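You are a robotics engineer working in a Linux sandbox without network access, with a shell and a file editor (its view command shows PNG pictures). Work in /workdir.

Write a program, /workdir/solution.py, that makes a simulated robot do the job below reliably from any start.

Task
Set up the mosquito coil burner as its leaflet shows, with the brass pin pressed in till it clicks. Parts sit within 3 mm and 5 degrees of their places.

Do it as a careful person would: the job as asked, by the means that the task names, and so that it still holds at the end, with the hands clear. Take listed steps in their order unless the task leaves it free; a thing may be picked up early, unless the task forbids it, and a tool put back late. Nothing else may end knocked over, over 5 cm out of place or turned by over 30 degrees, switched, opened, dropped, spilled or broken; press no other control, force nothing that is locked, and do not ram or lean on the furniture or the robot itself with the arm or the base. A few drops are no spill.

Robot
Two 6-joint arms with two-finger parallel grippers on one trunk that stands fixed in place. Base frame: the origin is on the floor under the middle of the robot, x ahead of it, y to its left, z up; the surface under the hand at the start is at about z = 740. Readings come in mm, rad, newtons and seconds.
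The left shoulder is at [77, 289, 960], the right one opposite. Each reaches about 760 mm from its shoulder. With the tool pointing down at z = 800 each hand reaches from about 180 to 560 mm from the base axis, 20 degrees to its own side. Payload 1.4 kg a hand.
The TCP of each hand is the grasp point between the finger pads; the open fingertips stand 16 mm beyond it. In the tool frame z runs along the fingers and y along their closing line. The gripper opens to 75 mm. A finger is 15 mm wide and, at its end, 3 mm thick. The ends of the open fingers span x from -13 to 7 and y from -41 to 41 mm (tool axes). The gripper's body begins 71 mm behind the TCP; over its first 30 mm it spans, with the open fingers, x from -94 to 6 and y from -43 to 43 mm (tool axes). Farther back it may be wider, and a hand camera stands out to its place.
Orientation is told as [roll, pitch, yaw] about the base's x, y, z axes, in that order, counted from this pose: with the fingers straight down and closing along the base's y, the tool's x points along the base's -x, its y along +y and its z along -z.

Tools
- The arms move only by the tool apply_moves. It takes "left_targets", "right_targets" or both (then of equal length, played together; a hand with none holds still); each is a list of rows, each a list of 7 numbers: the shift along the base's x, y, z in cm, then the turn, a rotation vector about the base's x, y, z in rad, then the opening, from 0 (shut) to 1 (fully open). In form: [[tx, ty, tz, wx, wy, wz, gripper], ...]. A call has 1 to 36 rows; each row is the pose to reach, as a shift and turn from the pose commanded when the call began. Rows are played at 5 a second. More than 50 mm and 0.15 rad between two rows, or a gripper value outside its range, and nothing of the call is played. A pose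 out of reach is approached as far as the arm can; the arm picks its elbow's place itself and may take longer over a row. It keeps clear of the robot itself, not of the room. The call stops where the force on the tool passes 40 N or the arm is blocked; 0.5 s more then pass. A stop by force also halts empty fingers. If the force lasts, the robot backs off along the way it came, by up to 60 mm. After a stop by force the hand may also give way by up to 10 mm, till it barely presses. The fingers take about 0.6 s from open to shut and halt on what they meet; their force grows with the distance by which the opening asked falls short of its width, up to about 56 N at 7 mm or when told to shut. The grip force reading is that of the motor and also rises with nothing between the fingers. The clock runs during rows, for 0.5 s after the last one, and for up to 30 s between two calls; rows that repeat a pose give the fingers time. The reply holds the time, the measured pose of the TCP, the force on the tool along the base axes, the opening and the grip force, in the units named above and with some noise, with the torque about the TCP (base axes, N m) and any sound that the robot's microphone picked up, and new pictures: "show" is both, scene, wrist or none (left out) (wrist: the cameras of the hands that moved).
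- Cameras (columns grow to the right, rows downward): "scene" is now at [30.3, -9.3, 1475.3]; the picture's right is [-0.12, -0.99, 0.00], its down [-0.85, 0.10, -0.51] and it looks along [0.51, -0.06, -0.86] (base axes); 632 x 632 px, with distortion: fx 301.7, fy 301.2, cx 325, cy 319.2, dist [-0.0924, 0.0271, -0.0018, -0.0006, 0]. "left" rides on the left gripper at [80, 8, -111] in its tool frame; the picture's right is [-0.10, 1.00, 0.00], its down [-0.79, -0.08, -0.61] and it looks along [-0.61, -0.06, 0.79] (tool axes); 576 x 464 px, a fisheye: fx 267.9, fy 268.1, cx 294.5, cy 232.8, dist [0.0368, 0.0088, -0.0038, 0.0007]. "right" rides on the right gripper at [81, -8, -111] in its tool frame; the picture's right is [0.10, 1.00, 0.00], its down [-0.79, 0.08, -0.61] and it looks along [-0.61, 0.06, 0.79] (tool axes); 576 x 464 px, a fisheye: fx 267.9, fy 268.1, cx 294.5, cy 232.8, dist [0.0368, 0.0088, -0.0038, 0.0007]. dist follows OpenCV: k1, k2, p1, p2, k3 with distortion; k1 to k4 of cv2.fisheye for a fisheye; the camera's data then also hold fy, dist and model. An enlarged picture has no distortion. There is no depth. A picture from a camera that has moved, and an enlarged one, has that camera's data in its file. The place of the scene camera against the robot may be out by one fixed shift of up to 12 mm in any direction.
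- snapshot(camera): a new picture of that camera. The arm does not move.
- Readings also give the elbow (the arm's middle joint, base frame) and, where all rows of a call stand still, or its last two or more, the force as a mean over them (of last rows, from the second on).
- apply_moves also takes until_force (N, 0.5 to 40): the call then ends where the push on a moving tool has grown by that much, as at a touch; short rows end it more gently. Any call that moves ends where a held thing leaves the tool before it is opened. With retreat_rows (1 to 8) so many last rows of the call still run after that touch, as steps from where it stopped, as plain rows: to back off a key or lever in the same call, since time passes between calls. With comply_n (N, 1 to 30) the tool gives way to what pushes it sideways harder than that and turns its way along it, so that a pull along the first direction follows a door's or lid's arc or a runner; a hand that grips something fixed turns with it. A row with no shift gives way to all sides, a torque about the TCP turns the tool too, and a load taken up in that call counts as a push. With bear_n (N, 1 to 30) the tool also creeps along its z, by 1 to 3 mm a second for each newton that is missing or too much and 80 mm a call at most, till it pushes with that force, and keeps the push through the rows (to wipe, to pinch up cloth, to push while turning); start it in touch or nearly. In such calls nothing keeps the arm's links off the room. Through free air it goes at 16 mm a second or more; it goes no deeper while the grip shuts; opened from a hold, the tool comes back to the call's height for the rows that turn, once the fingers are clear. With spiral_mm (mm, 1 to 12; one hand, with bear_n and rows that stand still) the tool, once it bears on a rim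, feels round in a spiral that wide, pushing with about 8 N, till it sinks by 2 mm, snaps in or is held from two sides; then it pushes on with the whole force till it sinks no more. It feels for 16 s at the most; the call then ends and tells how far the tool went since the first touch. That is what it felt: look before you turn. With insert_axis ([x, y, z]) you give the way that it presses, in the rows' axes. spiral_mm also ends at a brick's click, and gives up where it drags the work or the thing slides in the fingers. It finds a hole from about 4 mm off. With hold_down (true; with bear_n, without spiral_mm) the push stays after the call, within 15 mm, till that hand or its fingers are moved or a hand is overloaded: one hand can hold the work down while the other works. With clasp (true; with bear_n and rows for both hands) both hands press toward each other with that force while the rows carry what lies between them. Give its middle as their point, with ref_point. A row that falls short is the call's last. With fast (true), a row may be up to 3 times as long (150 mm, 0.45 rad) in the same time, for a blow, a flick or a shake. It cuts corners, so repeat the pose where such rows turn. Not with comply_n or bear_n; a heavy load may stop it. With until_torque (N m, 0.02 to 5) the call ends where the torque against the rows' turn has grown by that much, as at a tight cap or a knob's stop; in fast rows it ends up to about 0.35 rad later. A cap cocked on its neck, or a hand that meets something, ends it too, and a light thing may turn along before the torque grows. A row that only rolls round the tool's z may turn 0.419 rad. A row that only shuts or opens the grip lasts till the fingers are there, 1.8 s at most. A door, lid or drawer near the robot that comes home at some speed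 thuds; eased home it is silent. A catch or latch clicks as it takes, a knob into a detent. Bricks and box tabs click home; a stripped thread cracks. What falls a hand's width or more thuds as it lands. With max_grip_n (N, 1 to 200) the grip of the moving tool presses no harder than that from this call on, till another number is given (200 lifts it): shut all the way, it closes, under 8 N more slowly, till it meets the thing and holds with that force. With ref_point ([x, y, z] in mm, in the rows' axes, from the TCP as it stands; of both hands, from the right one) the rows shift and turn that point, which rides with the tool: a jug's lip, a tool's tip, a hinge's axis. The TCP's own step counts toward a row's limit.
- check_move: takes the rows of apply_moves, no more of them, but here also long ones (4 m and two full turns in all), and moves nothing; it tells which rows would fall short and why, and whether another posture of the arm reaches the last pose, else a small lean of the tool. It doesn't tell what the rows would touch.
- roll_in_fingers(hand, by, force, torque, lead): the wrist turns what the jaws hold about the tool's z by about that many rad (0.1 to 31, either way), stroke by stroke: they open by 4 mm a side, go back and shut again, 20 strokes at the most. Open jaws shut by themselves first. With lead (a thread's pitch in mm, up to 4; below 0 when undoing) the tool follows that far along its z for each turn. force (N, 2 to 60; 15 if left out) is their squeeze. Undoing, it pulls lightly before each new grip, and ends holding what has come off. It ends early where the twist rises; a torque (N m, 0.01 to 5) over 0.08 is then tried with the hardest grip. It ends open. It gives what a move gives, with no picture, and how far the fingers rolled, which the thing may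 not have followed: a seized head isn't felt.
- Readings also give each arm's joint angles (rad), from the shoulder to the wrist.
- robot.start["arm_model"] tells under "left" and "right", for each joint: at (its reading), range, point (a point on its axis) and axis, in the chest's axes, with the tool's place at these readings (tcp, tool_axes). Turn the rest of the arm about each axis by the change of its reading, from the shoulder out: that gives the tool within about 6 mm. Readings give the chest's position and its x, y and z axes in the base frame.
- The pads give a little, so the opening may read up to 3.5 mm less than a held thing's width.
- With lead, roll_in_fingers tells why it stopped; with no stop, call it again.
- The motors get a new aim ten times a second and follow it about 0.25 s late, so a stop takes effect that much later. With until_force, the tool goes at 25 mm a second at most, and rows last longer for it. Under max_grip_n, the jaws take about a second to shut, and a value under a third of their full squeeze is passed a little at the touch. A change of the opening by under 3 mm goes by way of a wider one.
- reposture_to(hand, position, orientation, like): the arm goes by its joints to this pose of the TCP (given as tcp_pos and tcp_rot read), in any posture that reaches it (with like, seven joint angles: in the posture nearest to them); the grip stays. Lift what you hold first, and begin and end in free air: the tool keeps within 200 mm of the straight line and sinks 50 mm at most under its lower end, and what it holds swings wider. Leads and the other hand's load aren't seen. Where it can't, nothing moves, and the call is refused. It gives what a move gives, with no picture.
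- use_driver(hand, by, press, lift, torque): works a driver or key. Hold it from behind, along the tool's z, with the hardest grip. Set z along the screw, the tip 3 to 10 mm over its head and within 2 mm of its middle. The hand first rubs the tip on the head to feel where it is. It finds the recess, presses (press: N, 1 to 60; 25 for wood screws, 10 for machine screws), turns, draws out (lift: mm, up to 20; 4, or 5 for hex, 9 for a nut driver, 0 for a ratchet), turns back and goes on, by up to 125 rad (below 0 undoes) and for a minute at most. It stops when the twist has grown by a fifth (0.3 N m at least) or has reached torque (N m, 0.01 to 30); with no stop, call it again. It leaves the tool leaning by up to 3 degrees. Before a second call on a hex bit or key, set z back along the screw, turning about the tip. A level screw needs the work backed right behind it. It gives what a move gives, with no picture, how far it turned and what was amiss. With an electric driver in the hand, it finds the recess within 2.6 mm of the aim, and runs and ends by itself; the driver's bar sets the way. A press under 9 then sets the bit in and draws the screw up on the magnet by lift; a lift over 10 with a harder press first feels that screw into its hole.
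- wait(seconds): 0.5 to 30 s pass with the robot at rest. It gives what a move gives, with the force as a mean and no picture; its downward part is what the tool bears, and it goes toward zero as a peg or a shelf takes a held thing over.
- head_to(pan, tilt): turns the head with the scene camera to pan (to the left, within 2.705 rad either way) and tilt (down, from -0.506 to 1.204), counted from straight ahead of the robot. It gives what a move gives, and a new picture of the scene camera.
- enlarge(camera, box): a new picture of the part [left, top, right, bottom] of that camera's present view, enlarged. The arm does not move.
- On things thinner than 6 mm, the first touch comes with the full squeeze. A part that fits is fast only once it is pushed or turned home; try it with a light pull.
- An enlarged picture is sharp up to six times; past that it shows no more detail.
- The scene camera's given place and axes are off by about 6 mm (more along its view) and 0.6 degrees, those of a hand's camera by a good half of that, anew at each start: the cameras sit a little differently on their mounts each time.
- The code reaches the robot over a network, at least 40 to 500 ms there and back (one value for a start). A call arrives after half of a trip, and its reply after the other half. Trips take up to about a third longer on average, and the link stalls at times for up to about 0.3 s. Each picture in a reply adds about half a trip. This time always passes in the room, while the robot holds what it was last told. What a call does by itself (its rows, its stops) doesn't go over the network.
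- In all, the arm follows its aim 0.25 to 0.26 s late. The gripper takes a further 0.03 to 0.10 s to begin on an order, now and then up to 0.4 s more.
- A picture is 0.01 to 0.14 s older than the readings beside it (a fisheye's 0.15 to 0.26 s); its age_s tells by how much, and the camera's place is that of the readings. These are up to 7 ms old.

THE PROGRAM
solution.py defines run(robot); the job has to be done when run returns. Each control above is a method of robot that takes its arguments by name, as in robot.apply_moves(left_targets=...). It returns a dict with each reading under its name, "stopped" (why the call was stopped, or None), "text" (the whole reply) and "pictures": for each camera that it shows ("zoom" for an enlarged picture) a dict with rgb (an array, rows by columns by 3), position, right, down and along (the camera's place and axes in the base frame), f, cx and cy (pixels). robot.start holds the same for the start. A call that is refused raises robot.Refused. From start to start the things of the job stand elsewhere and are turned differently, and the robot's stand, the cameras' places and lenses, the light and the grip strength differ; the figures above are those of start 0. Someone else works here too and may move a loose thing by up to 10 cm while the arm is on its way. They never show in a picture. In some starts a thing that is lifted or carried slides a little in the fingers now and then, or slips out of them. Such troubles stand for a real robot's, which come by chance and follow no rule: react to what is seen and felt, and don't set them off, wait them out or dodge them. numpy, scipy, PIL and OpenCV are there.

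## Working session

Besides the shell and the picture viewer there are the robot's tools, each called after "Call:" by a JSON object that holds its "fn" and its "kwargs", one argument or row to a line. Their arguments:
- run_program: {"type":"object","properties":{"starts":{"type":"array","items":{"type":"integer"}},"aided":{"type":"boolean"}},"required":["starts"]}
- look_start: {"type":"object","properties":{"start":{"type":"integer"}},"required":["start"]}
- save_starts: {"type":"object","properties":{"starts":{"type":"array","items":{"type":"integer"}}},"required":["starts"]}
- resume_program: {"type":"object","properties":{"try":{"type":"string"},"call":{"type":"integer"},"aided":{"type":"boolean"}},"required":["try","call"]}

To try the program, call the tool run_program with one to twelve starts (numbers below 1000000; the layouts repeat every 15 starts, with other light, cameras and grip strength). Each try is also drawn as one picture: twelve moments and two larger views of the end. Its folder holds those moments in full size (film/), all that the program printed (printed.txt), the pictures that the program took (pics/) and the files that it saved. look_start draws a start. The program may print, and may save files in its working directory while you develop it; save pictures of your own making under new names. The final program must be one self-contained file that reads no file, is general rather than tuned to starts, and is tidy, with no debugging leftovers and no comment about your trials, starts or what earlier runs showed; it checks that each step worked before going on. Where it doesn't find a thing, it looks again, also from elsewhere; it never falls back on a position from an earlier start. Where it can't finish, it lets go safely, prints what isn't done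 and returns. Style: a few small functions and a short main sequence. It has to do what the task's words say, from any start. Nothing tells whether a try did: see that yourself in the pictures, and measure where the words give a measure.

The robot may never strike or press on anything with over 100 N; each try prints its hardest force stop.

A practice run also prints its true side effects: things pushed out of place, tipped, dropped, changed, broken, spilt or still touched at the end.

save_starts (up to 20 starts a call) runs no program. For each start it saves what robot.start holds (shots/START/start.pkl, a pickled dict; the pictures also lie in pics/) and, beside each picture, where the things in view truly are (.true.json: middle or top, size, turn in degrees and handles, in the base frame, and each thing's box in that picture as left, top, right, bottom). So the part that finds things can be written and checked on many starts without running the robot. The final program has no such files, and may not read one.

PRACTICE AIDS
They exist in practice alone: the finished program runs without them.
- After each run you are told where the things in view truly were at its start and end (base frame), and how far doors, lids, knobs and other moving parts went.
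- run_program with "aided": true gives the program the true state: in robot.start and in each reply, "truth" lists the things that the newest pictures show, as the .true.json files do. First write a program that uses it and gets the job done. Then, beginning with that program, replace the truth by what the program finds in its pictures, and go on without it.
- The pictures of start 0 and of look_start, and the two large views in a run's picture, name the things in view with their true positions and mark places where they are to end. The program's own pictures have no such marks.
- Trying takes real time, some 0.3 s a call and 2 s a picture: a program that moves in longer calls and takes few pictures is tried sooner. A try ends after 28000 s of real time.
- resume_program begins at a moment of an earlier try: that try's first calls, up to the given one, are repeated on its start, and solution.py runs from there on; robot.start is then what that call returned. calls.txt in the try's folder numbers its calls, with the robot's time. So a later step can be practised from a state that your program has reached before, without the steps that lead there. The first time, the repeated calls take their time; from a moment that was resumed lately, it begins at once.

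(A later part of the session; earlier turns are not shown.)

```bash
cd /workdir; cat src/c_arm.py
```

```text
# ---------------------------------------------------------------- arms

PAD = np.array([0.0, 0.0, 10.0])
HAND = np.array([(x, y, z) for x, y, z in product((-94, -45, 6), (-48, 0, 48), (-71, -110))]
                + [(x, y, z) for x, y, z in product((75, 103), (-22, 22), (-108, -136))]
                + [(x, y, -55) for x, y in product((-58, 8), (-55, 55))] + [(40, 0, -125), (-10, 0, -190)], float)
FRICTION = np.array([5, 15, 12, 9, 8, 7]) / 1000
STIFFNESS = np.array([80, 80, 80, 11, 10, 10]) * 1000.0


def attitude(yaw, tilt):
    """Tool axes with the fingers leaning by `tilt` toward the heading `yaw`."""
    return turn(UP * yaw) @ turn(-Y * tilt) @ FINGERS_DOWN


class Arm:
    """One arm. Its soft joints stick and sag: fine moves end in a fading dither, and the sag is learnt."""

    def __init__(self, robot, name):
        self.robot, self.name, self.side = robot, name, 1 if name == "left" else -1
        model, chest = robot.start["arm_model"][name], np.array(robot.start["chest position"])
        self.used = np.flatnonzero(norm(model["axis"], axis=1))
        self.home, self.limits, pivots, axes = (np.array(model[key])[self.used] for key in ("at", "range", "point", "axis"))
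        self.pivots, self.axes = pivots + chest, axes / norm(axes, axis=1)[:, None]
        self.limits += [[0.05, -0.05], [0.05, -0.05], [0.55, -0.4], [0.03, -0.03], [0.1, -0.1], [0.05, -0.05]]
        self.tool = frame(chest + model["tcp"], turn(turn_of(np.transpose(model["tool_axes"]))))
        self.reading, self.bend = robot.start, np.eye(4)
        self.command = self.joints
        self.opening, self.load, self.held = 1.0, None, None
        self.lens = robot.start["pictures"][name]
        self.mount = inv(self.pose) @ camera_pose(self.lens)

    @property
    def pose(self):
        """The tool's pose: as read, and bent by what the camera last showed."""
        axes = Rotation.from_euler("xyz", self.reading[self.name + "_tcp_rot"]).as_matrix() @ FINGERS_DOWN
        return frame(self.reading[self.name + "_tcp_pos"], axes) @ self.bend

    @property
    def gap(self):
        return self.reading[self.name + "_finger_gap"]

    @property
    def joints(self):
        return self.solve(self.pose, np.array(self.reading[self.name + "_joint angles"])[self.used], 0.6)[0]

    def bearing(self, place):
        return heading(place[:2] - self.pivots[0, :2])

    def forward(self, joints):
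        """Tool poses and Jacobians for joint angles (any number of sets at once)."""
        poses, pivots, axes = np.eye(4), [], []
        for pivot, axis, angle in zip(self.pivots, self.axes, np.moveaxis(joints - self.home, -1, 0)):
            link = np.zeros(angle.shape + (4, 4)) + np.eye(4)
            link[..., :3, :3] = Rotation.from_rotvec(angle[..., None] * axis).as_matrix()
            link[..., :3, 3] = pivot - link[..., :3, :3] @ pivot
            poses = poses @ link
            pivots.append(poses[..., :3, :] @ np.r_[pivot, 1])
            axes.append(poses[..., :3, :3] @ axis)
        poses = poses @ self.tool @ self.bend
        jacobian = np.concatenate([np.cross(axes, poses[..., :3, 3] - np.array(pivots)), axes], -1)
        return poses, np.moveaxis(jacobian, 0, -1)

    def solve(self, poses, joints=None, leeway=0.0):
        """Joint angles that come nearest to tool poses, and by how much (mm) they miss."""
        if joints is None:
            joints = np.zeros(poses.shape[:-2] + (6,)) + [0, 0.6, 1.6, 0.6, 1.57, 0]
            joints[..., 0] = -heading((poses[..., :2, 3] - self.pivots[0, :2]).T)
        weights, (low, high) = np.array([1, 1, 1, 60, 60, 60.0]), (self.limits + [-leeway, leeway]).T
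        for _ in range(50):
            reached, jacobian = self.forward(joints)
            twist = turn_of(poses[..., :3, :3] @ np.swapaxes(reached[..., :3, :3], -1, -2))
            error = np.concatenate([(poses - reached)[..., :3, 3], twist], -1) * weights
            back = np.swapaxes(jacobian, -1, -2) * weights
            urge = back @ error[..., None]
            free = np.where(urge > 0, (joints < high)[..., None], (joints > low)[..., None])
            damping = (5 + 120 * norm(error, axis=-1))[..., None, None] * np.eye(6)
            step = np.linalg.solve(free * back @ np.swapaxes(free * back, -1, -2) + damping, free * urge)[..., 0]
            joints = np.clip(joints + step, low, high)
            if abs(step).max() < 2e-5:
                break
        return joints, norm(error, axis=-1)

    def play(self, path, **options):
        """Command the joints along a path."""
        for first in range(0, len(path), 35):
            origin, *poses = self.forward(np.vstack([self.command, path[first:first + 35]]))[0] @ inv(self.bend)
            rows = [[*(pose - origin)[:3, 3] / 10, *turn_of(pose[:3, :3] @ origin[:3, :3].T), self.opening]
                    for pose in poses + poses[-1:]]
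            self.reading = self.robot.apply_moves(**{self.name + "_targets": np.array(rows).tolist()}, **options)
            self.command = path[first:first + 35][-1]
            if reason := self.reading["stopped"]:
                self.relax()
                raise Trouble(f"the {self.name} arm was stopped: {reason}")

    def relax(self):
        """Command the pose that the arm is in."""
        self.command = self.joints
        place, turned, joints = (self.reading[self.name + key] for key in ("_tcp_pos", "_tcp_rot", "_joint angles"))
        self.reading = self.robot.reposture_to(hand=self.name, position=place, orientation=turned, like=joints)

    def route(self, goal, pace):
        """Joint commands that lead to a pose at `pace` mm a row."""
        end = self.solve(goal, self.joints if norm((goal - self.pose)[:3, 3]) < 80 else None)[0]
        probe = self.forward(np.linspace(self.command, end, 13))[0]
        strides = norm(np.diff(probe[:, :3, 3], axis=0), axis=1)
        turns = norm(turn_of(probe[1:, :3, :3] @ np.swapaxes(probe[:-1, :3, :3], 1, 2)), axis=1)
        return np.linspace(self.command, end, int(12 * max(strides.max() / pace, turns.max() / 0.1)) + 2)[1:]

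    def learn(self, stuck):
        """Take what the joints miss their command by, beyond what friction explains, as their sag."""
        joints = self.joints
        self.command = joints + np.clip(self.command - joints, -stuck, stuck)

    def glide(self, goal, pace):
        """Go to a pose, with the command leading by as much as friction holds each joint back."""
        path = self.route(goal, pace)
        lead = FRICTION * np.tanh((path[-1] - self.joints) / 0.02)
        self.play(np.vstack([path + lead, path[-1]]), fast=True)
        self.learn(1.5 * FRICTION)

    def settle(self, goal, pace=5.0, free=True):
        """Go to a pose with the joints shaken loose; `free` says that the hand should meet nothing."""
        path = self.route(goal, pace)
        swings = np.r_[np.full(len(path), 2.1), np.linspace(2.1, 0.7, 12), 0]
        swings *= (-1) ** np.arange(len(swings))[::-1]
        dither = swings[:, None] * FRICTION * [1, 1, -1, 1, 1, 1]
        self.play(np.vstack([path, np.tile(path[-1], (13, 1))]) + dither, fast=True)
        if free:
            if norm(self.reading[self.name + "_wrist_force"]) > 7:
                raise Trouble(f"the {self.name} hand has met something")
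            self.learn(np.minimum(abs(self.command - self.joints) / 2, FRICTION / 3))

    def push(self, rest, force):
        """Bear straight down with about this force, on top of the joint command `rest`."""
        end = rest - self.forward(self.joints)[1][2] * force / STIFFNESS
        self.play(np.linspace(self.command, end, 9)[1:])

    def grip(self, gap, force=200):
        self.opening = float(np.clip(gap / FULL_GAP, 0, 1))
        self.play(np.tile(self.command, (4, 1)), max_grip_n=force)

    def view(self, points, screens=()):
        return enlarged(self.robot, self.name, self.lens, self.pose @ self.mount, points, screens)

    def calibrate(self):
        """Find where the hand's camera truly sits, from the outline of the open fingers."""
        fingers = Fingers(self.gap)
        view = self.view(carry(self.pose, [(6, -58, 24), (6, 58, 24), (-20, 0, -20)]))
        pose, score = view.find(fingers, [self.pose], (14, 22, 0), slack=(20, 20, 20, 0.003, 0.003, 0.003))
        if score > 0.8:
            self.mount = inv(pose) @ view.camera
        return score > 0.8

    def correct(self, seen, known, part):
        """Bend the tool's pose till a part is seen at its known height, and level if it is; returns the part's pose."""
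        tool, wrist = self.pose, carry(self.pose, -UP * 150)
        level = lean(known) < 1 and lean(seen) < 11
        change = frame(wrist, swing(seen[:3, 2], UP) if level else np.eye(3)) @ frame(-wrist)
        change = raised(change, carry(known - change @ seen, part.middle)[2])
        self.bend = self.bend @ inv(tool) @ change @ tool
        return change @ seen
```

```bash
cd /workdir; cat src/d_job.py; cat x_dbg.py; cat lg; cat build.py
```

```text
# ---------------------------------------------------------------- planning

TILTS = np.radians([*range(-55, -30, 5), -20, -10, *range(0, 66, 5), -90, 90])
CIRCLE = np.arange(32) * np.pi / 16
SPINS = np.array([frame(axes=turn(UP * angle)) for angle in CIRCLE])


def grasp(part, yaw, tilt):
    """The tool's pose, in the part's frame, when it holds the part."""
    spot = UP * part.hold
    if part is COIL:
        spot = spot + polar(1.9, (yaw + np.pi / 2) % np.pi + np.pi, 0)
    return frame(spot, attitude(yaw, tilt)) @ frame(-PAD)


def stances(part, across=Y):
    """The ways in which a part may rest on a spot of the table: the pin may also lie, tipped about `across`."""
    r, z = (part.section - [0, part.height / 2]).T
    return [frame(UP * (r * np.sin(angle) - z * np.cos(angle)).max(), turn(across * angle)) @ frame(-part.middle)
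            for angle in np.radians([0, 51.6, 90, 122.1] if part is PIN else [0])]


def clearance(points, things):
    """The least distance of each set of points from some upright cylinders (x, y, radius, top)."""
    room = np.full(points.shape[:-2], 200.0)
    for x, y, radius, top in things:
        beside = np.hypot(points[..., 0] - x, points[..., 1] - y) - radius
        room = np.minimum(room, np.hypot(np.maximum(beside, 0), np.maximum(points[..., 2] - top, 0)).min(-1))
    return room


def spread(poses, points):
    """The same points carried by each of several poses."""
    return points @ np.swapaxes(poses[..., :3, :3], -1, -2) + poses[..., None, :3, 3]


def awkwardness(arm, tools, part, middle, things):
    """A cost for working on a part at each tool pose; infinite where that is out of reach or would hit something."""
    (joints, _), (miss, miss_above) = (np.split(both, 2) for both in arm.solve(np.vstack([tools, raised(tools, 45)])))
    beside = [thing for thing in things if norm(thing[:2] - middle[:2]) > thing[2] + 10]
    body, fingers = spread(tools, HAND), spread(tools, np.vstack(Fingers(part.width + 22).lines(None)))
    room = np.min([clearance(body, things), body[..., 2].min(-1) - TABLE, clearance(fingers, beside) + 8], 0)
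    sight = np.linspace((tools @ arm.mount)[:, :3, 3], middle, 8)[1:-1].swapaxes(0, 1)
    margin = np.minimum(joints - arm.limits[:, 0], arm.limits[:, 1] - joints)
    cost = (np.maximum(30 - room, 0) / 8 + np.maximum(25 - clearance(sight, beside), 0) / 10 + miss + miss_above / 3
            + 8 * np.maximum([0.1, 0.1, 0.1, 0.1, 0.2, 0.2] - margin, 0).sum(-1) + 4 * np.maximum(1.35 - joints[:, 2], 0)
            + 0.5 * abs(joints[:, 5]) + 0.5 * abs(joints[:, 4] - np.pi / 2))
    return np.where((miss < 3) & (room > 9) & (abs(tools[:, 2, 1]) < 0.3), cost, np.inf)


def best_spin(arm, part, held, pose, things):
    """The cost and the pose of the best way round to put a held part into a pose."""
    middle = carry(pose, part.middle)
    facing = turn(UP * (arm.bearing(middle) + np.pi / 2 - heading((pose @ inv(held))[:3, 1])))
    poses = frame(middle, facing) @ SPINS @ frame(-middle) @ pose
    costs = awkwardness(arm, poses @ inv(held), part, middle, things)
    return costs.min(), poses[costs.argmin()]


def best_grasp(arm, part, pose, tilt, things):
    """The cost of the best grasp at one tilt, and that grasp. The fingertips stay above the table."""
    start = heading(pose[2, :2]) if lean(pose) > 1 else arm.bearing(pose[:3, 3]) - heading(pose[:3, 0])
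    yaws = [yaw for yaw in start + CIRCLE if part is not COIL or abs(np.cos(yaw)) > 0.6]
    tools = pose @ np.array([grasp(part, yaw, tilt) for yaw in yaws])
    sunk = np.maximum(TABLE - spread(tools, Fingers.OUTLINE)[..., 2].min(-1), 0)
    tools[:, 2, 3] += sunk
    costs = awkwardness(arm, tools, part, carry(pose, part.middle), things) + sunk + 10 * abs(tools[:, 2, 1])
    return costs.min(), inv(pose) @ tools[costs.argmin()]


# ---------------------------------------------------------------- the table

FAR, MIDDLING, NEAR = (60, 36, 0.145), (25, 18, 0.11), (10, 8, 0.04)
LEAFLETS = 725


class Burner(Part):
    """The dish, partly hidden by the parts that are in it."""

    def __init__(self):
        super().__init__(DISH.name, DISH.section, DISH.rings, DISH.colour)
        self.placed = ()

    def contains(self, points):
        inside = super().contains(points)
        for part in self.placed:
            inside |= part.contains(points - UP * part.seat)
        return inside


class Table:
    """What is known of the things on the table, and the looks that keep it up to date."""

    def __init__(self, robot):
        self.robot, self.burner = robot, Burner()
        self.where, self.coil_rest, self.head_error, self.done = {}, [], 0.0, 0

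    @property
    def loose(self):
        return list(STEPS[self.done:])

    def seat(self, part):
        return carry(self.where[self.burner], UP * part.seat)

    def in_dish(self, point, margin=0):
        return self.burner in self.where and norm(point[:2] - self.where[self.burner][:2, 3]) < DISH.radius + margin

    def things(self, *skip):
        """Upright cylinders round everything but the given parts."""
        tops = {part: hull(part, self.where[part])[:, 2].max() for part in self.loose}
        tops[self.burner] = TABLE + max([DISH.height] + [part.seat + part.height for part in self.burner.placed])
        return self.coil_rest + [(*carry(self.where[part], part.middle)[:2], part.size, top)
                                 for part, top in tops.items() if part not in skip]

    def note(self, part, pose):
        """Keep a part's pose. A round part's spin means nothing, so it is chosen to stay steady from look to look."""
        axes = swing(UP, pose[:3, 2]) @ turn(UP * heading(pose[:3, 2]) * (lean(pose) > 30))
        self.where[part] = pose if part is COIL else frame(pose[:3, 3], axes)
        return self.where[part]

    def survey(self):
        """Find the dish and the loose parts with the head camera, from other angles too if need be."""
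        missing = [self.burner] + self.loose
        for pan, tilt, tip in ((0, 1.0, 0), (0, 1.0, 0.5), (0.35, 0.9, 0.5), (-0.35, 0.9, 0.5)):
            lens = self.robot.head_to(pan=pan, tilt=tilt)["pictures"]["scene"]
            corners = [(x, y, TABLE) for x, y in product((200, 800), (-470, 490))]
            overview = enlarged(self.robot, "scene", lens, camera_pose(lens), corners)
            missing = [part for part in missing if not self.spot(part, lens, overview, tip)]
            if not missing:
                return
        raise Trouble("cannot see the " + ", ".join(part.name for part in missing))

    def spot(self, part, lens, overview, tip):
        """Look closely at each patch of the part's colour, and note the one that has its shape."""
        fits, camera = [], raised(overview.camera, self.head_error)
        places = [place + UP * self.head_error for place in patches(overview, part)]
        for place in places + [carry(self.where[part], part.middle) for part in [part] if part in self.where]:
            view = enlarged(self.robot, "scene", lens, camera, hull(part, frame(place - part.middle), 40))
            for stance in stances(part):
                spins = SPINS[::2] if part is COIL or lean(stance) > 1 else SPINS[:1]
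                guesses = frame(place) @ spins @ frame(-carry(stance, part.middle)) @ stance
                slack = (20, 20, 20, 0.02 + tip / 4, 0.02 + tip / 4, 0.3)
                pose, score = view.find(part, guesses, (35, 45 * (part is not PIN), tip), slack)
                fits.append((pose, score - 0.15 * (pose[0, 3] > LEAFLETS), stance))
            if max(fit[1] for fit in fits) > 0.74:
                break
        pose, score, stance = max(fits, key=lambda fit: fit[1], default=(None, 0, None))
        if score < (0.5 if tip else 0.64):
            return False
        self.ground(part, pose, stance, camera[:3, 3])
        return True

    def ground(self, part, pose, stance, eye):
        """Note a pose that the head camera saw. Its distance is unsure, so the table's height decides where it can."""
        middle, height, axes = carry(pose, part.middle), TABLE + carry(stance, part.middle)[2], pose[:3, :3]
        if abs(lean(pose) - lean(stance)) < 5:
            axes = swing(axes[:, 2], polar(stance[0, 2], heading(axes[:, 2]), stance[2, 2])) @ axes
        if part is self.burner:
            self.head_error += height - middle[2]
            middle[2] = height
        elif part is PIN or middle[2] < height + 18 and not self.in_dish(middle):
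            height += 18 * self.in_dish(middle)
            middle += (middle - eye) * (height - middle[2]) / (middle - eye)[2]
        elif part is COIL and not self.in_dish(middle):
            self.coil_rest = [(*carry(pose, X * x)[:2], radius, TABLE + top)
                              for x, radius, top in ((0, 10, 43), (0, 45, 18), (70, 50, 18))]
        self.note(part, frame(middle, axes) @ frame(-part.middle))

    def look(self, arm, part, first):
        """Measure a part on the table with the hand's camera."""
        screens = [(Fingers(arm.gap), arm.pose)] + ([(arm.load, arm.pose @ arm.held)] if arm.load else [])
        guess, fits = self.where[part], []
        for doubt in (first, MIDDLING):
            fits.append(arm.view(hull(part, guess, doubt[0] * 0.7), screens).find(part, [guess], doubt))
            if fits[-1][1] > 0.66:
                break
        pose, score = max(fits, key=lambda fit: fit[1])
        if score < (0.58 if first is FAR else 0.5):
            raise Trouble(f"the {part.name} is not where it was")
        return self.note(part, arm.correct(pose, guess, part))

    def look_at_load(self, arm, screens=()):
        """Measure how the part lies in the fingers. The flat coil can't be measured once it is seen edge on."""
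        part, guess = arm.load, arm.pose @ arm.held
        for doubt in ((4, 3, 0), (15, 12, 0.35)):
            view = arm.view(hull(part, guess, doubt[0] + 2), [(Fingers(arm.gap), arm.pose), *screens])
            pose, score = view.find(part, [guess], doubt)
            if score > 0.52:
                axes = pose[:3, :3] if part is COIL else swing(guess[:3, 2], pose[:3, 2]) @ guess[:3, :3]
                arm.held = inv(arm.pose) @ frame(pose[:3, 3], axes)
                if part is not COIL or carry(inv(pose), view.eye)[2] > 25:
                    return
                break
        raise Trouble(f"the {part.name} has shifted in the fingers")

    def offset(self, arm):
        """How far the held part stands from its seat."""
        return (arm.pose @ arm.held)[:3, 3] - self.seat(arm.load)

    def engaged(self, arm):
        off = self.offset(arm)
        return norm(off[:2]) < 3.5 and off[2] < arm.load.entry - 2 and lean(arm.pose @ arm.held) < 10

    def sight(self, arm, doubt=NEAR):
        """Measure the held part and the dish anew."""
        self.look_at_load(arm, [(self.burner, self.where[self.burner])] * (doubt is NEAR))
        self.look(arm, self.burner, doubt)
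        return self.offset(arm)

    def check(self, arm, part):
        """See that a part that was let go sits on its seat."""
        dish = self.look(arm, self.burner, NEAR)
        guess = frame(self.seat(part), self.where[part][:3, :3])
        view = arm.view(hull(part, guess, 8), [(Fingers(arm.gap), arm.pose), (DISH, dish)])
        pose, score = view.find(part, [guess], NEAR)
        off = carry(pose, UP * part.hold) - self.seat(part) - UP * part.hold
        print('  CHECK', off, round(lean(pose), 1), round(score, 2))
        if score < 0.45 or norm(off[:2]) > 4 or off[2] > 4.5 or lean(pose) > 4.5:
            raise Trouble(f"the {part.name} is not on its seat")


# ---------------------------------------------------------------- the job

class Job:
    def __init__(self, robot):
        self.table, self.arms = Table(robot), [Arm(robot, "left"), Arm(robot, "right")]
        self.clicked, self.misses = False, Counter()

    def plan(self, part, pose, arms):
        """The best of these arms and its grasp for a part, and whether that grasp also serves to fit it."""
        things, seat, options = self.table.things(part), frame(self.table.seat(part)), []
        tilts = TILTS[(TILTS > -0.01 - np.radians(lean(pose)) * 2) & (TILTS < (0.72 if part is COIL else 2))]
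        for arm, tilt in product(arms, tilts):
            cost, hold = best_grasp(arm, part, pose, tilt, things)
            if np.isfinite(cost):
                fitting, misses = min(best_spin(arm, part, inv(hold), seat, things)[0], 8), self.misses[arm] // 2
                options.append((cost + fitting + 2 * abs(tilt - 0.2 - 0.2 * misses) + 2 * misses, arm, hold, fitting < 7))
        if not options:
            raise Trouble(f"no way to reach the {part.name}")
        return min(options, key=lambda option: option[0])[1:]

    def travel(self, arm, goal, apart_from=None):
        """Go to a pose at the lowest height that passes safely over everything."""
        points = np.vstack([HAND, *Fingers(arm.gap).lines(None), hull(arm.load, arm.held) if arm.load else PAD])
        things = [(x, y, radius + 20, top) for x, y, radius, top in self.table.things(arm.load, apart_from)]
        for height in np.arange(min(arm.pose[2, 3], goal[2, 3]), TABLE + 260, 12):
            ends = np.array([raised(pose, max(height - pose[2, 3], 0)) for pose in (arm.pose, goal)])
            swept = spread(arm.forward(np.linspace(*arm.solve(ends)[0], 20))[0], points)
            if min(clearance(swept, things).min(), swept[..., 2].min() - TABLE) > (22 if arm.load else 45):
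                break
        for last, pose in zip((arm.pose, *ends), (*ends, goal)):
            if norm(pose - last) > 0.1:
                arm.glide(pose, 20 if arm.load else 30)

    def approach(self, part):
        """Bring the best hand over a part, and choose the grasp by what its camera shows."""
        table = self.table
        arm, hold, fits = self.plan(part, table.where[part], self.arms)
        arm.opening = min(1, (part.width + 26) / FULL_GAP)
        self.misses[arm] += 1
        self.travel(arm, raised(table.where[part] @ hold, 65))
        pose = table.look(arm, part, FAR)
        arm, hold, fits = self.plan(part, pose, [arm])
        self.travel(arm, raised(pose @ hold, 45), apart_from=part)
        table.look(arm, part, MIDDLING)
        return arm, hold, fits

    def pick(self, arm, part, hold):
        """Steer the open fingers round a part and close them."""
        table = self.table
        for height in (30, 12):
            arm.settle(raised(table.where[part] @ hold, height))
            table.look(arm, part, NEAR)
        for tolerance in (1.6, 1.8, 2, 2.5, 3, 4):
            arm.settle(table.where[part] @ hold, pace=3)
            if abs(table.look(arm, part, NEAR) @ hold - arm.pose)[:3, 3].max() < tolerance:
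                break
        else:
            raise Trouble(f"cannot get the fingers round the {part.name}")
        arm.grip(0, part.squeeze)
        if abs(arm.gap - part.width) > 6:
            raise Trouble(f"the fingers missed the {part.name}")
        arm.load, arm.held = part, inv(arm.pose) @ table.where[part]
        table.burner.placed = STEPS[:table.done]
        self.misses.clear()

    def lift(self, arm):
        arm.settle(raised(arm.pose, 18), pace=2)
        self.table.look_at_load(arm)

    def aim(self, arm, spin, height):
        """The tool pose that holds the load upright, `height` above its seat."""
        axes = swing((spin @ arm.held)[:3, 2], UP) @ (spin @ arm.held)[:3, :3]
        return frame(self.table.seat(arm.load) + UP * height, axes) @ inv(arm.held)

    def hover(self, arm, part):
        """Bring the held part over the dish, well clear of it; returns a tool pose that holds it the best way round."""
        table = self.table
        cost, pose = best_spin(arm, part, arm.held, frame(table.seat(part)), table.things(part))
        if not np.isfinite(cost):
            raise Trouble(f"the {part.name} cannot be fitted in this grip")
        spin = pose @ inv(arm.held)
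        safe = max([part.entry + 30] + [p.seat + p.height + 24 - part.seat for p in table.burner.placed])
        self.travel(arm, self.aim(arm, spin, safe))
        table.sight(arm, FAR)
        arm.settle(self.aim(arm, spin, safe - 10))
        table.sight(arm)
        return spin

    def insert(self, arm, part):
        """Line the held part up with the dish and lower it to its seat."""
        table = self.table
        for _ in range(6):
            spin = self.hover(arm, part)
            for tolerance in (1.0, 1.2, 1.4, 1.6, 2):
                arm.settle(self.aim(arm, spin, part.entry + 6))
                if norm(table.sight(arm)[:2]) < tolerance:
                    break
            for height, pace in ((max(part.entry - 6, 0), 0.8), (-1, 1.2)):
                arm.settle(self.aim(arm, spin, height), pace, free=False)
                table.sight(arm)
                if not table.engaged(arm):
                    break
            else:
                return
            self.lift(arm)
        raise Trouble(f"the {part.name} does not go in")

    def press(self, arm):
        """Press the held pin, harder step by step, till it clicks and is seen to be home."""
        rest = arm.command
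        for force in (10, 14, 19, 25, 32):
            arm.push(rest, force)
            self.clicked |= any(sound in str(arm.reading.get("heard")) for sound in ("click", "snap"))
            arm.push(rest, 0)
            if self.table.sight(arm)[2] < (2.5 if self.clicked else 0.8):
                return
        raise Trouble("the pin does not click home")

    def release(self, arm):
        self.table.burner.placed = STEPS[:self.table.done + self.table.engaged(arm)]
        part, arm.load = arm.load, None
        self.table.note(part, arm.pose @ arm.held)
        arm.grip(part.width + 20)
        arm.settle(raised(arm.pose, 30), pace=3)

    def free_pose(self, arm, part):
        """A pose on a free spot of the table in which the held part can be left, and taken again to be fitted."""
        things, across = self.table.things(part), inv(arm.held)[:3, 1] * [1, 1, 0]
        spots = np.array([(x, y, TABLE) for x, y in product(range(300, 541, 40), range(-220, 341, 40))])
        room = clearance(spots[:, None], things) - part.size
        merit = np.minimum(room, 110) - norm(spots - (380, 100 * arm.side, TABLE), axis=1) / 4 + 1000 * (room > 25)
        options = []
        for spot, side in product(spots[np.argsort(-merit)[:20]], (1, -1) if part is PIN else (1,)):
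            for stance in stances(part, side * across / norm(across)):
                cost, pose = best_spin(arm, part, arm.held, frame(spot) @ stance, things)
                options += [(cost + lean(stance) / 12 + len(options) / 50, pose)] * bool(np.isfinite(cost))
        if not options:
            raise Trouble(f"no room to set the {part.name} down")
        poses = [pose for _, pose in sorted(options, key=lambda option: option[0])[:8]]
        return next((pose for pose in poses if self.plan(part, pose, self.arms)[2]), poses[0])

    def set_down(self, arm):
        """Lower the held part onto a free spot till the table takes it."""
        tool = self.free_pose(arm, arm.load) @ inv(arm.held)
        self.travel(arm, raised(tool, 40))
        arm.settle(raised(tool, 25))
        for height in range(14, -35, -6):
            arm.settle(raised(tool, height), pace=2, free=False)
            if arm.pose[2, 3] - tool[2, 3] > height + 5:
                break
        arm.settle(raised(arm.pose, -1), free=False)

    def clear(self):
        """Put down whatever is held, and take both hands out of the way."""
        for arm in self.arms:
            if arm.load and arm.gap > arm.load.width / 3:
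                if not self.table.engaged(arm):
                    self.set_down(arm)
                self.release(arm)
            elif arm.opening == 0:
                arm.load = None
                arm.grip(arm.gap + 16)
            home = frame((200, 480 * arm.side, 960), attitude(0.7 * arm.side, 0))
            if not self.table.where:
                arm.calibrate()
                arm.glide(home, 30)
            elif norm((home - arm.pose)[:3, 3]) > 40:
                self.travel(arm, home)

    def fit(self, part):
        """One go at a step, from the first look to the check."""
        self.table.survey()
        arm, hold, fits = self.approach(part)
        self.pick(arm, part, hold)
        if self.table.in_dish(self.table.where[part][:3, 3], -45):
            self.table.sight(arm, FAR)
        if not self.table.engaged(arm):
            self.lift(arm)
            if not fits:
                raise Trouble(f"the {part.name} needs a new grip")
            self.insert(arm, part)
        if part is PIN:
            self.press(arm)
        self.release(arm)
        self.table.check(arm, part)
        self.table.done += 1


def run(robot):
    job, setbacks = Job(robot), 0
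    while setbacks < 16:
        try:
            job.clear()
            if not job.table.loose or setbacks >= 12:
                break
            job.fit(job.table.loose[0])
        except (Trouble, robot.Refused) as trouble:
            print(trouble)
            setbacks += 1
    left = ", ".join(part.name for part in job.table.loose)
    print(f"Not done, still to be fitted: {left}." if left else "Done: the burner is set up.")
# ---- development instrumentation
import builtins as _b
_LOG=open('log.txt','w')
def print(*a,**k):
    _b.print(*a,file=_LOG,flush=True)
    if a and (isinstance(a[0],Exception) or str(a[0]).startswith(('Not done','Done'))): _b.print(*a)
import time as _time
from PIL import Image as _Image
np.set_printoptions(precision=2,suppress=True,linewidth=190)
_KEEP=True;_S={'n':0,'calls':0}
def _overlay(v,shape,pose,text):
    im=np.clip(v.image,0,255).astype(np.uint8); im=(255*(im/255.)**.75).astype(np.uint8)
    P,D=v.outline(shape,pose,shape.size/25)
    if len(P):
        uv,n=v.trace(pose,P,D); d,w=v.nearest_edges(uv,n,1.5)
        for u,g in zip(uv,w>.3): cv2.circle(im,tuple((u*16).round().astype(int)),14,(255,0,255) if g else (255,255,0),-1,cv2.LINE_AA,4)
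    im=cv2.resize(im,(576,576))
    cv2.putText(im,text,(4,20),0,.7,(0,0,0),4);cv2.putText(im,text,(4,20),0,.7,(255,255,255),2)
    return im
_find=View.find
def _f(self,shape,guesses,doubt,*a,**k):
    t=_time.time();pose,score=_find(self,shape,guesses,doubt,*a,**k); n=_S['n']=_S['n']+1
    name=getattr(shape,'name','fingers')
    print(f'      #{n} {name} {score:.2f} at {pose[:3,3].round(1)} lean {lean(pose):.1f} moved {(pose-guesses[0])[:3,3].round(1)} {_time.time()-t:.1f}s')
    _Image.fromarray(_overlay(self,shape,pose,f'{n} {name} {score:.2f}')).save(f'v{n:03d}.jpg',quality=88)
    if _KEEP:
        import pickle; pickle.dump(dict(name=name,rgb=np.clip(self.image,0,255).round().astype(np.uint8),f=self.focal,c=self.centre,camera=self.camera,pose=pose,guess=guesses[0],doubt=doubt,score=score,screens=[(getattr(s,'name',None) or s.gap,p) for s,p in self.screens],placed=[p.name for p in getattr(shape,'placed',[])]),open(f'v{n:03d}.pkl','wb'))
    return pose,score
View.find=_f
def _wrap(cls,name,after=None):
    f=getattr(cls,name)
    def g(self,*a,**k):
        if after is None: print(f'{name}',[x.name for x in a if hasattr(x,'name')])
        r=f(self,*a,**k)
        if after: after(self,r,*a,**k)
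        return r
    setattr(cls,name,g)
for _n in ('survey','hover','pick','lift','insert','release','check','press','clear','set_down'):
    for _c in (Job,Table):
        if hasattr(_c,_n): _wrap(_c,_n)
def _rep(A): r=A.reading; return f"F {np.array(r[A.name+'_wrist_force'])} gap {A.gap} t {r['time']}"+(' HEARD '+str(r['heard']) if 'heard' in r else '')
_wrap(Arm,'settle',lambda A,r,goal,**k:print(f"    settle {goal[:3,3].round(1)} miss {(A.pose-goal)[:3,3].round(1)} {_rep(A)}"))
_wrap(Arm,'glide',lambda A,r,goal,*a,**k:print(f"    glide {goal[:3,3].round(1)} miss {(A.pose-goal)[:3,3].round(1)} {_rep(A)}"))
_wrap(Arm,'grip',lambda A,r,*a,**k:print(f"    grip {a} force {A.reading[A.name+'_grasp_force']} {_rep(A)}"))
_wrap(Arm,'push',lambda A,r,rest,f:print(f'    push {f} {_rep(A)}'))
_wrap(Table,'sight',lambda J,r,A,*a:print(f"  OFF {r} lean {lean(A.pose@A.held):.1f} held {carry(A.held,UP*A.load.hold)} bend {np.degrees(turn_of(A.bend[:3,:3])).round(1)} {A.bend[:3,3].round()}"))
_wrap(Job,'plan',lambda J,r,p,pose,arms:print(f"  plan {r[0].name} fits {r[2]} at {pose[:3,3].round()} lean {lean(pose):.0f} tilt {np.degrees(np.arctan2(-r[1][2,0],-r[1][2,2])):.0f} q {r[0].solve(pose@r[1])[0]}"))
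_run=run
class _Proxy:
    def __init__(s,robot): s._r=robot; s.start=robot.start; s.Refused=robot.Refused
    def __getattr__(s,k):
        f=getattr(s._r,k)
        def g(*a,**kw):
            _S['calls']+=1
            r=f(*a,**kw)
            if r.get('heard') or r.get('stopped'): print('  !! call',_S['calls'],k,'heard',r.get('heard'),'stopped',r.get('stopped'))
            return r
        return g
import pickle as _pk
_fit=Job.fit
def _fit2(self,part):
    T=self.table
    _pk.dump(dict(start=_S['start'],calls=_S['calls'],arms=[{k:getattr(a,k) for k in ('mount','bend','command','opening')} for a in self.arms],
      placed=[p.name for p in T.burner.placed],done=T.done,where={p.name:v for p,v in T.where.items()},rest=T.coil_rest,he=T.head_error),open(f"state{_S['calls']}.pkl",'wb'))
    print('FIT',part.name,'after call',_S['calls'])
    return _fit(self,part)
Job.fit=_fit2
_init=Job.__init__
def _init2(self,robot):
    now=robot.start; st=None
    if now['time']>0.05:
        st=_pk.load(open('/workdir/tmp/resume.pkl','rb')); robot.start=st['start']; _S['calls']=st['calls']
    _S['start']=dict(robot.start)
    _init(self,robot)
    if st:
        by={p.name:p for p in STEPS}; T=self.table; by['dish']=T.burner
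        for a,d in zip(self.arms,st['arms']):
            a.reading=now; a.command=a.joints; a.__dict__.update(d)
        T.burner.placed=tuple(by[n] for n in st['placed']); T.done=st.get('done',len(st['placed'])); T.where={by[n]:v for n,v in st['where'].items()}; T.coil_rest=st['rest']; T.head_error=st['he']
Job.__init__=_init2
def run(robot):
    import traceback,sys
    try: _run(_Proxy(robot))
    except Exception: traceback.print_exc(file=sys.stdout,limit=-3); traceback.print_exc(file=_LOG); _LOG.flush()
#!/bin/bash
# lg START [run] : condensed log of the latest run of a start
d=$(ls -d /workdir/runs/${2:-*}_start$1 | tail -1); echo $d
grep -v '^      #\|glide' $d/log.txt | sed 's/  */ /g; s/\[ /[/g' | cut -c1-150
import glob,sys
s=''.join(open(f).read() for f in sorted(glob.glob('/workdir/src/*.py')))
for extra in sys.argv[1:]: s+='\n\n'+open(extra).read()
open('/workdir/solution.py','w').write(s); compile(s,'s','exec'); print(len(s.splitlines()),'lines')
```

```bash
cd /workdir; python3 build.py x_dbg.py
```

```text
1015 lines
```

Call:
{"fn": "run_program", "kwargs": {
  "starts": [25,26,27,28,29,37]
}}

```text
start 25: the program ran to its end; ended at 90 s after 35 calls; force stops 0; side effects: burner pan is still touched; picture: runs/030_start25/film.png
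truly, at the start (base frame, mm): burner dish middle [418.0, -11.0, 756.0], turned -140.0 degrees; ash pan middle [535.0, 232.0, 750.0], turned 132.0 degrees; mosquito coil middle [574.0, -287.0, 778.0], turned -111.0 degrees; burner cover middle [615.0, -68.0, 780.0], turned -157.0 degrees; coil pin middle [394.0, -183.0, 761.0], turned -1.0 degrees; coil rest middle [542.0, -275.0, 761.0], turned -111.0 degrees; new drag disc middle [470.0, -530.0, 744.0], turned -90.0 degrees
truly, at the end (base frame, mm): burner dish middle [418.0, -11.0, 756.0], turned -140.0 degrees; ash pan middle [418.0, -10.0, 776.0], turned 103.0 degrees; mosquito coil middle [574.0, -287.0, 778.0], turned -111.0 degrees; burner cover middle [615.0, -68.0, 780.0], turned -157.0 degrees; coil pin middle [394.0, -183.0, 761.0], turned -1.0 degrees; coil rest middle [542.0, -275.0, 761.0], turned -111.0 degrees; new drag disc middle [470.0, -530.0, 744.0], turned -90.0 degrees; burner leaflet middle [839.0, -174.0, 873.0], turned -89.0 degrees
Traceback (most recent call last):
  File "solution.py", line 965, in g
    r=f(self,*a,**k)
  File "solution.py", line 827, in insert
    arm.settle(self.aim(arm, spin, height), pace, free=False)
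    ~~~~~~~~~~^^^^^^^^^^^^^^^^^^^^^^^^^^^^^^^^^^^^^^^^^^^^^^^
  File "solution.py", line 966, in g
    if after: after(self,r,*a,**k)
              ~~~~~^^^^^^^^^^^^^^^
TypeError: <lambda>() takes 3 positional arguments but 4 were given

start 26: the program ran to its end; ended at 90 s after 51 calls; force stops 0; side effects: burner pan is still touched; picture: runs/030_start26/film.png
truly, at the start (base frame, mm): burner dish middle [413.0, -31.0, 756.0], turned -133.0 degrees; ash pan middle [395.0, 206.0, 750.0], turned 4.0 degrees; mosquito coil middle [426.0, -195.0, 778.0], turned -50.0 degrees; burner cover middle [588.0, 97.0, 780.0], turned 14.0 degrees; coil pin middle [605.0, -194.0, 761.0], turned -67.0 degrees; coil rest middle [399.0, -217.0, 761.0], turned -50.0 degrees
truly, at the end (base frame, mm): burner dish middle [413.0, -31.0, 756.0], turned -133.0 degrees; ash pan middle [413.0, -30.0, 778.0], turned -16.0 degrees; mosquito coil middle [426.0, -195.0, 778.0], turned -50.0 degrees; burner cover middle [588.0, 97.0, 780.0], turned 14.0 degrees; coil pin middle [605.0, -194.0, 761.0], turned -67.0 degrees; coil rest middle [399.0, -217.0, 761.0], turned -50.0 degrees; new drag disc middle [470.0, -530.0, 744.0], turned -90.0 degrees; burner leaflet middle [817.0, 29.0, 873.0], turned -99.0 degrees
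the ash pan is not where it was
Traceback (most recent call last):
  File "solution.py", line 965, in g
    r=f(self,*a,**k)
  File "solution.py", line 827, in insert
    arm.settle(self.aim(arm, spin, height), pace, free=False)
    ~~~~~~~~~~^^^^^^^^^^^^^^^^^^^^^^^^^^^^^^^^^^^^^^^^^^^^^^^
  File "solution.py", line 966, in g
    if after: after(self,r,*a,**k)
              ~~~~~^^^^^^^^^^^^^^^
TypeError: <lambda>() takes 3 positional arguments but 4 were given

start 27: the program ran to its end; ended at 80 s after 39 calls; force stops 0; side effects: burner pan is still touched; picture: runs/030_start27/film.png
truly, at the start (base frame, mm): burner dish middle [487.0, 48.0, 756.0], turned 173.0 degrees; ash pan middle [638.0, 14.0, 750.0], turned 20.0 degrees; mosquito coil middle [426.0, -237.0, 778.0], turned -76.0 degrees; burner cover middle [519.0, 245.0, 780.0], turned 5.0 degrees; coil pin middle [422.0, -127.0, 761.0], turned -41.0 degrees; new drag disc middle [470.0, -530.0, 744.0], turned -90.0 degrees; coil rest middle [392.0, -246.0, 761.0], turned -76.0 degrees; reel spool middle [610.0, -505.0, 765.0], turned -90.0 degrees
truly, at the end (base frame, mm): burner dish middle [487.0, 48.0, 756.0], turned 173.0 degrees; ash pan middle [487.0, 48.0, 777.0], turned 17.0 degrees; mosquito coil middle [426.0, -237.0, 778.0], turned -76.0 degrees; burner cover middle [519.0, 245.0, 780.0], turned 5.0 degrees; coil pin middle [422.0, -127.0, 761.0], turned -41.0 degrees; coil rest middle [392.0, -246.0, 761.0], turned -76.0 degrees; burner leaflet middle [852.0, -47.0, 873.0], turned -91.0 degrees
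Traceback (most recent call last):
  File "solution.py", line 965, in g
    r=f(self,*a,**k)
  File "solution.py", line 827, in insert
    arm.settle(self.aim(arm, spin, height), pace, free=False)
    ~~~~~~~~~~^^^^^^^^^^^^^^^^^^^^^^^^^^^^^^^^^^^^^^^^^^^^^^^
  File "solution.py", line 966, in g
    if after: after(self,r,*a,**k)
              ~~~~~^^^^^^^^^^^^^^^
TypeError: <lambda>() takes 3 positional arguments but 4 were given

start 28: the program ran to its end; ended at 100 s after 54 calls; force stops 0; side effects: burner pan is still touched; picture: runs/030_start28/film.png
truly, at the start (base frame, mm): burner dish middle [419.0, 19.0, 756.0], turned 50.0 degrees; ash pan middle [506.0, 227.0, 750.0], turned -116.0 degrees; mosquito coil middle [475.0, -178.0, 778.0], turned -84.0 degrees; burner cover middle [716.0, 66.0, 780.0], turned -73.0 degrees; coil pin middle [596.0, -258.0, 761.0], turned -130.0 degrees; new drag disc middle [520.0, -480.0, 744.0], turned -90.0 degrees; coil rest middle [440.0, -182.0, 761.0], turned -84.0 degrees; reel spool middle [660.0, -455.0, 765.0], turned -90.0 degrees
truly, at the end (base frame, mm): burner dish middle [420.0, 19.0, 756.0], turned 50.0 degrees; ash pan middle [420.0, 19.0, 778.0], turned -148.0 degrees; mosquito coil middle [475.0, -178.0, 778.0], turned -84.0 degrees; burner cover middle [716.0, 66.0, 780.0], turned -73.0 degrees; coil pin middle [596.0, -258.0, 761.0], turned -130.0 degrees; coil rest middle [440.0, -182.0, 761.0], turned -84.0 degrees; new drag disc middle [520.0, -480.0, 744.0], turned -90.0 degrees
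the ash pan is not where it was
Traceback (most recent call last):
  File "solution.py", line 965, in g
    r=f(self,*a,**k)
  File "solution.py", line 827, in insert
    arm.settle(self.aim(arm, spin, height), pace, free=False)
    ~~~~~~~~~~^^^^^^^^^^^^^^^^^^^^^^^^^^^^^^^^^^^^^^^^^^^^^^^
  File "solution.py", line 966, in g
    if after: after(self,r,*a,**k)
              ~~~~~^^^^^^^^^^^^^^^
TypeError: <lambda>() takes 3 positional arguments but 4 were given

start 29: the program ran to its end; ended at 73 s after 38 calls; force stops 0; side effects: burner pan is still touched; picture: runs/030_start29/film.png
truly, at the start (base frame, mm): burner dish middle [501.0, 27.0, 756.0], turned 143.0 degrees; ash pan middle [509.0, 257.0, 750.0], turned -66.0 degrees; mosquito coil middle [489.0, -135.0, 778.0], turned -68.0 degrees; burner cover middle [702.0, 12.0, 780.0], turned 32.0 degrees; coil pin middle [334.0, -226.0, 761.0], turned 69.0 degrees; new drag disc middle [520.0, -480.0, 744.0], turned -90.0 degrees; coil rest middle [457.0, -148.0, 761.0], turned -68.0 degrees; reel spool middle [660.0, -455.0, 765.0], turned -90.0 degrees
truly, at the end (base frame, mm): burner dish middle [501.0, 27.0, 756.0], turned 143.0 degrees; ash pan middle [506.0, 26.0, 783.0], turned -94.0 degrees; mosquito coil middle [489.0, -135.0, 778.0], turned -68.0 degrees; burner cover middle [702.0, 12.0, 780.0], turned 32.0 degrees; coil pin middle [334.0, -226.0, 761.0], turned 69.0 degrees; coil rest middle [457.0, -148.0, 761.0], turned -68.0 degrees; new drag disc middle [520.0, -480.0, 744.0], turned -90.0 degrees; burner leaflet middle [907.0, -51.0, 873.0], turned -92.0 degrees
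Traceback (most recent call last):
  File "solution.py", line 965, in g
    r=f(self,*a,**k)
  File "solution.py", line 827, in insert
    arm.settle(self.aim(arm, spin, height), pace, free=False)
    ~~~~~~~~~~^^^^^^^^^^^^^^^^^^^^^^^^^^^^^^^^^^^^^^^^^^^^^^^
  File "solution.py", line 966, in g
    if after: after(self,r,*a,**k)
              ~~~~~^^^^^^^^^^^^^^^
TypeError: <lambda>() takes 3 positional arguments but 4 were given

start 37: the program ran to its end; ended at 73 s after 39 calls; force stops 0; side effects: burner pan is still touched; picture: runs/030_start37/film.png
truly, at the start (base frame, mm): burner dish middle [447.0, 72.0, 756.0], turned 59.0 degrees; ash pan middle [652.0, 34.0, 750.0], turned -28.0 degrees; mosquito coil middle [489.0, -120.0, 778.0], turned -86.0 degrees; burner cover middle [521.0, 356.0, 780.0], turned 94.0 degrees; coil pin middle [530.0, 237.0, 761.0], turned -179.0 degrees; new drag disc middle [470.0, -380.0, 744.0], turned -90.0 degrees; reel spool middle [610.0, -355.0, 765.0], turned -90.0 degrees; coil rest middle [454.0, -122.0, 761.0], turned -86.0 degrees; scrap tray middle [490.0, -730.0, 751.0], turned -90.0 degrees; pressure plate middle [680.0, -455.0, 746.0], turned -90.0 degrees
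truly, at the end (base frame, mm): burner dish middle [447.0, 72.0, 756.0], turned 59.0 degrees; ash pan middle [446.0, 71.0, 778.0], turned -26.0 degrees; mosquito coil middle [489.0, -120.0, 778.0], turned -86.0 degrees; burner cover middle [521.0, 356.0, 780.0], turned 94.0 degrees; coil pin middle [530.0, 237.0, 761.0], turned -179.0 degrees; coil rest middle [454.0, -122.0, 761.0], turned -86.0 degrees; new drag disc middle [470.0, -380.0, 744.0], turned -90.0 degrees; burner leaflet middle [848.0, 89.0, 873.0], turned -91.0 degrees; scrap tray middle [490.0, -730.0, 751.0], turned -90.0 degrees
Traceback (most recent call last):
  File "solution.py", line 965, in g
    r=f(self,*a,**k)
  File "solution.py", line 827, in insert
    arm.settle(self.aim(arm, spin, height), pace, free=False)
    ~~~~~~~~~~^^^^^^^^^^^^^^^^^^^^^^^^^^^^^^^^^^^^^^^^^^^^^^^
  File "solution.py", line 966, in g
    if after: after(self,r,*a,**k)
              ~~~~~^^^^^^^^^^^^^^^
TypeError: <lambda>() takes 3 positional arguments but 4 were given
```

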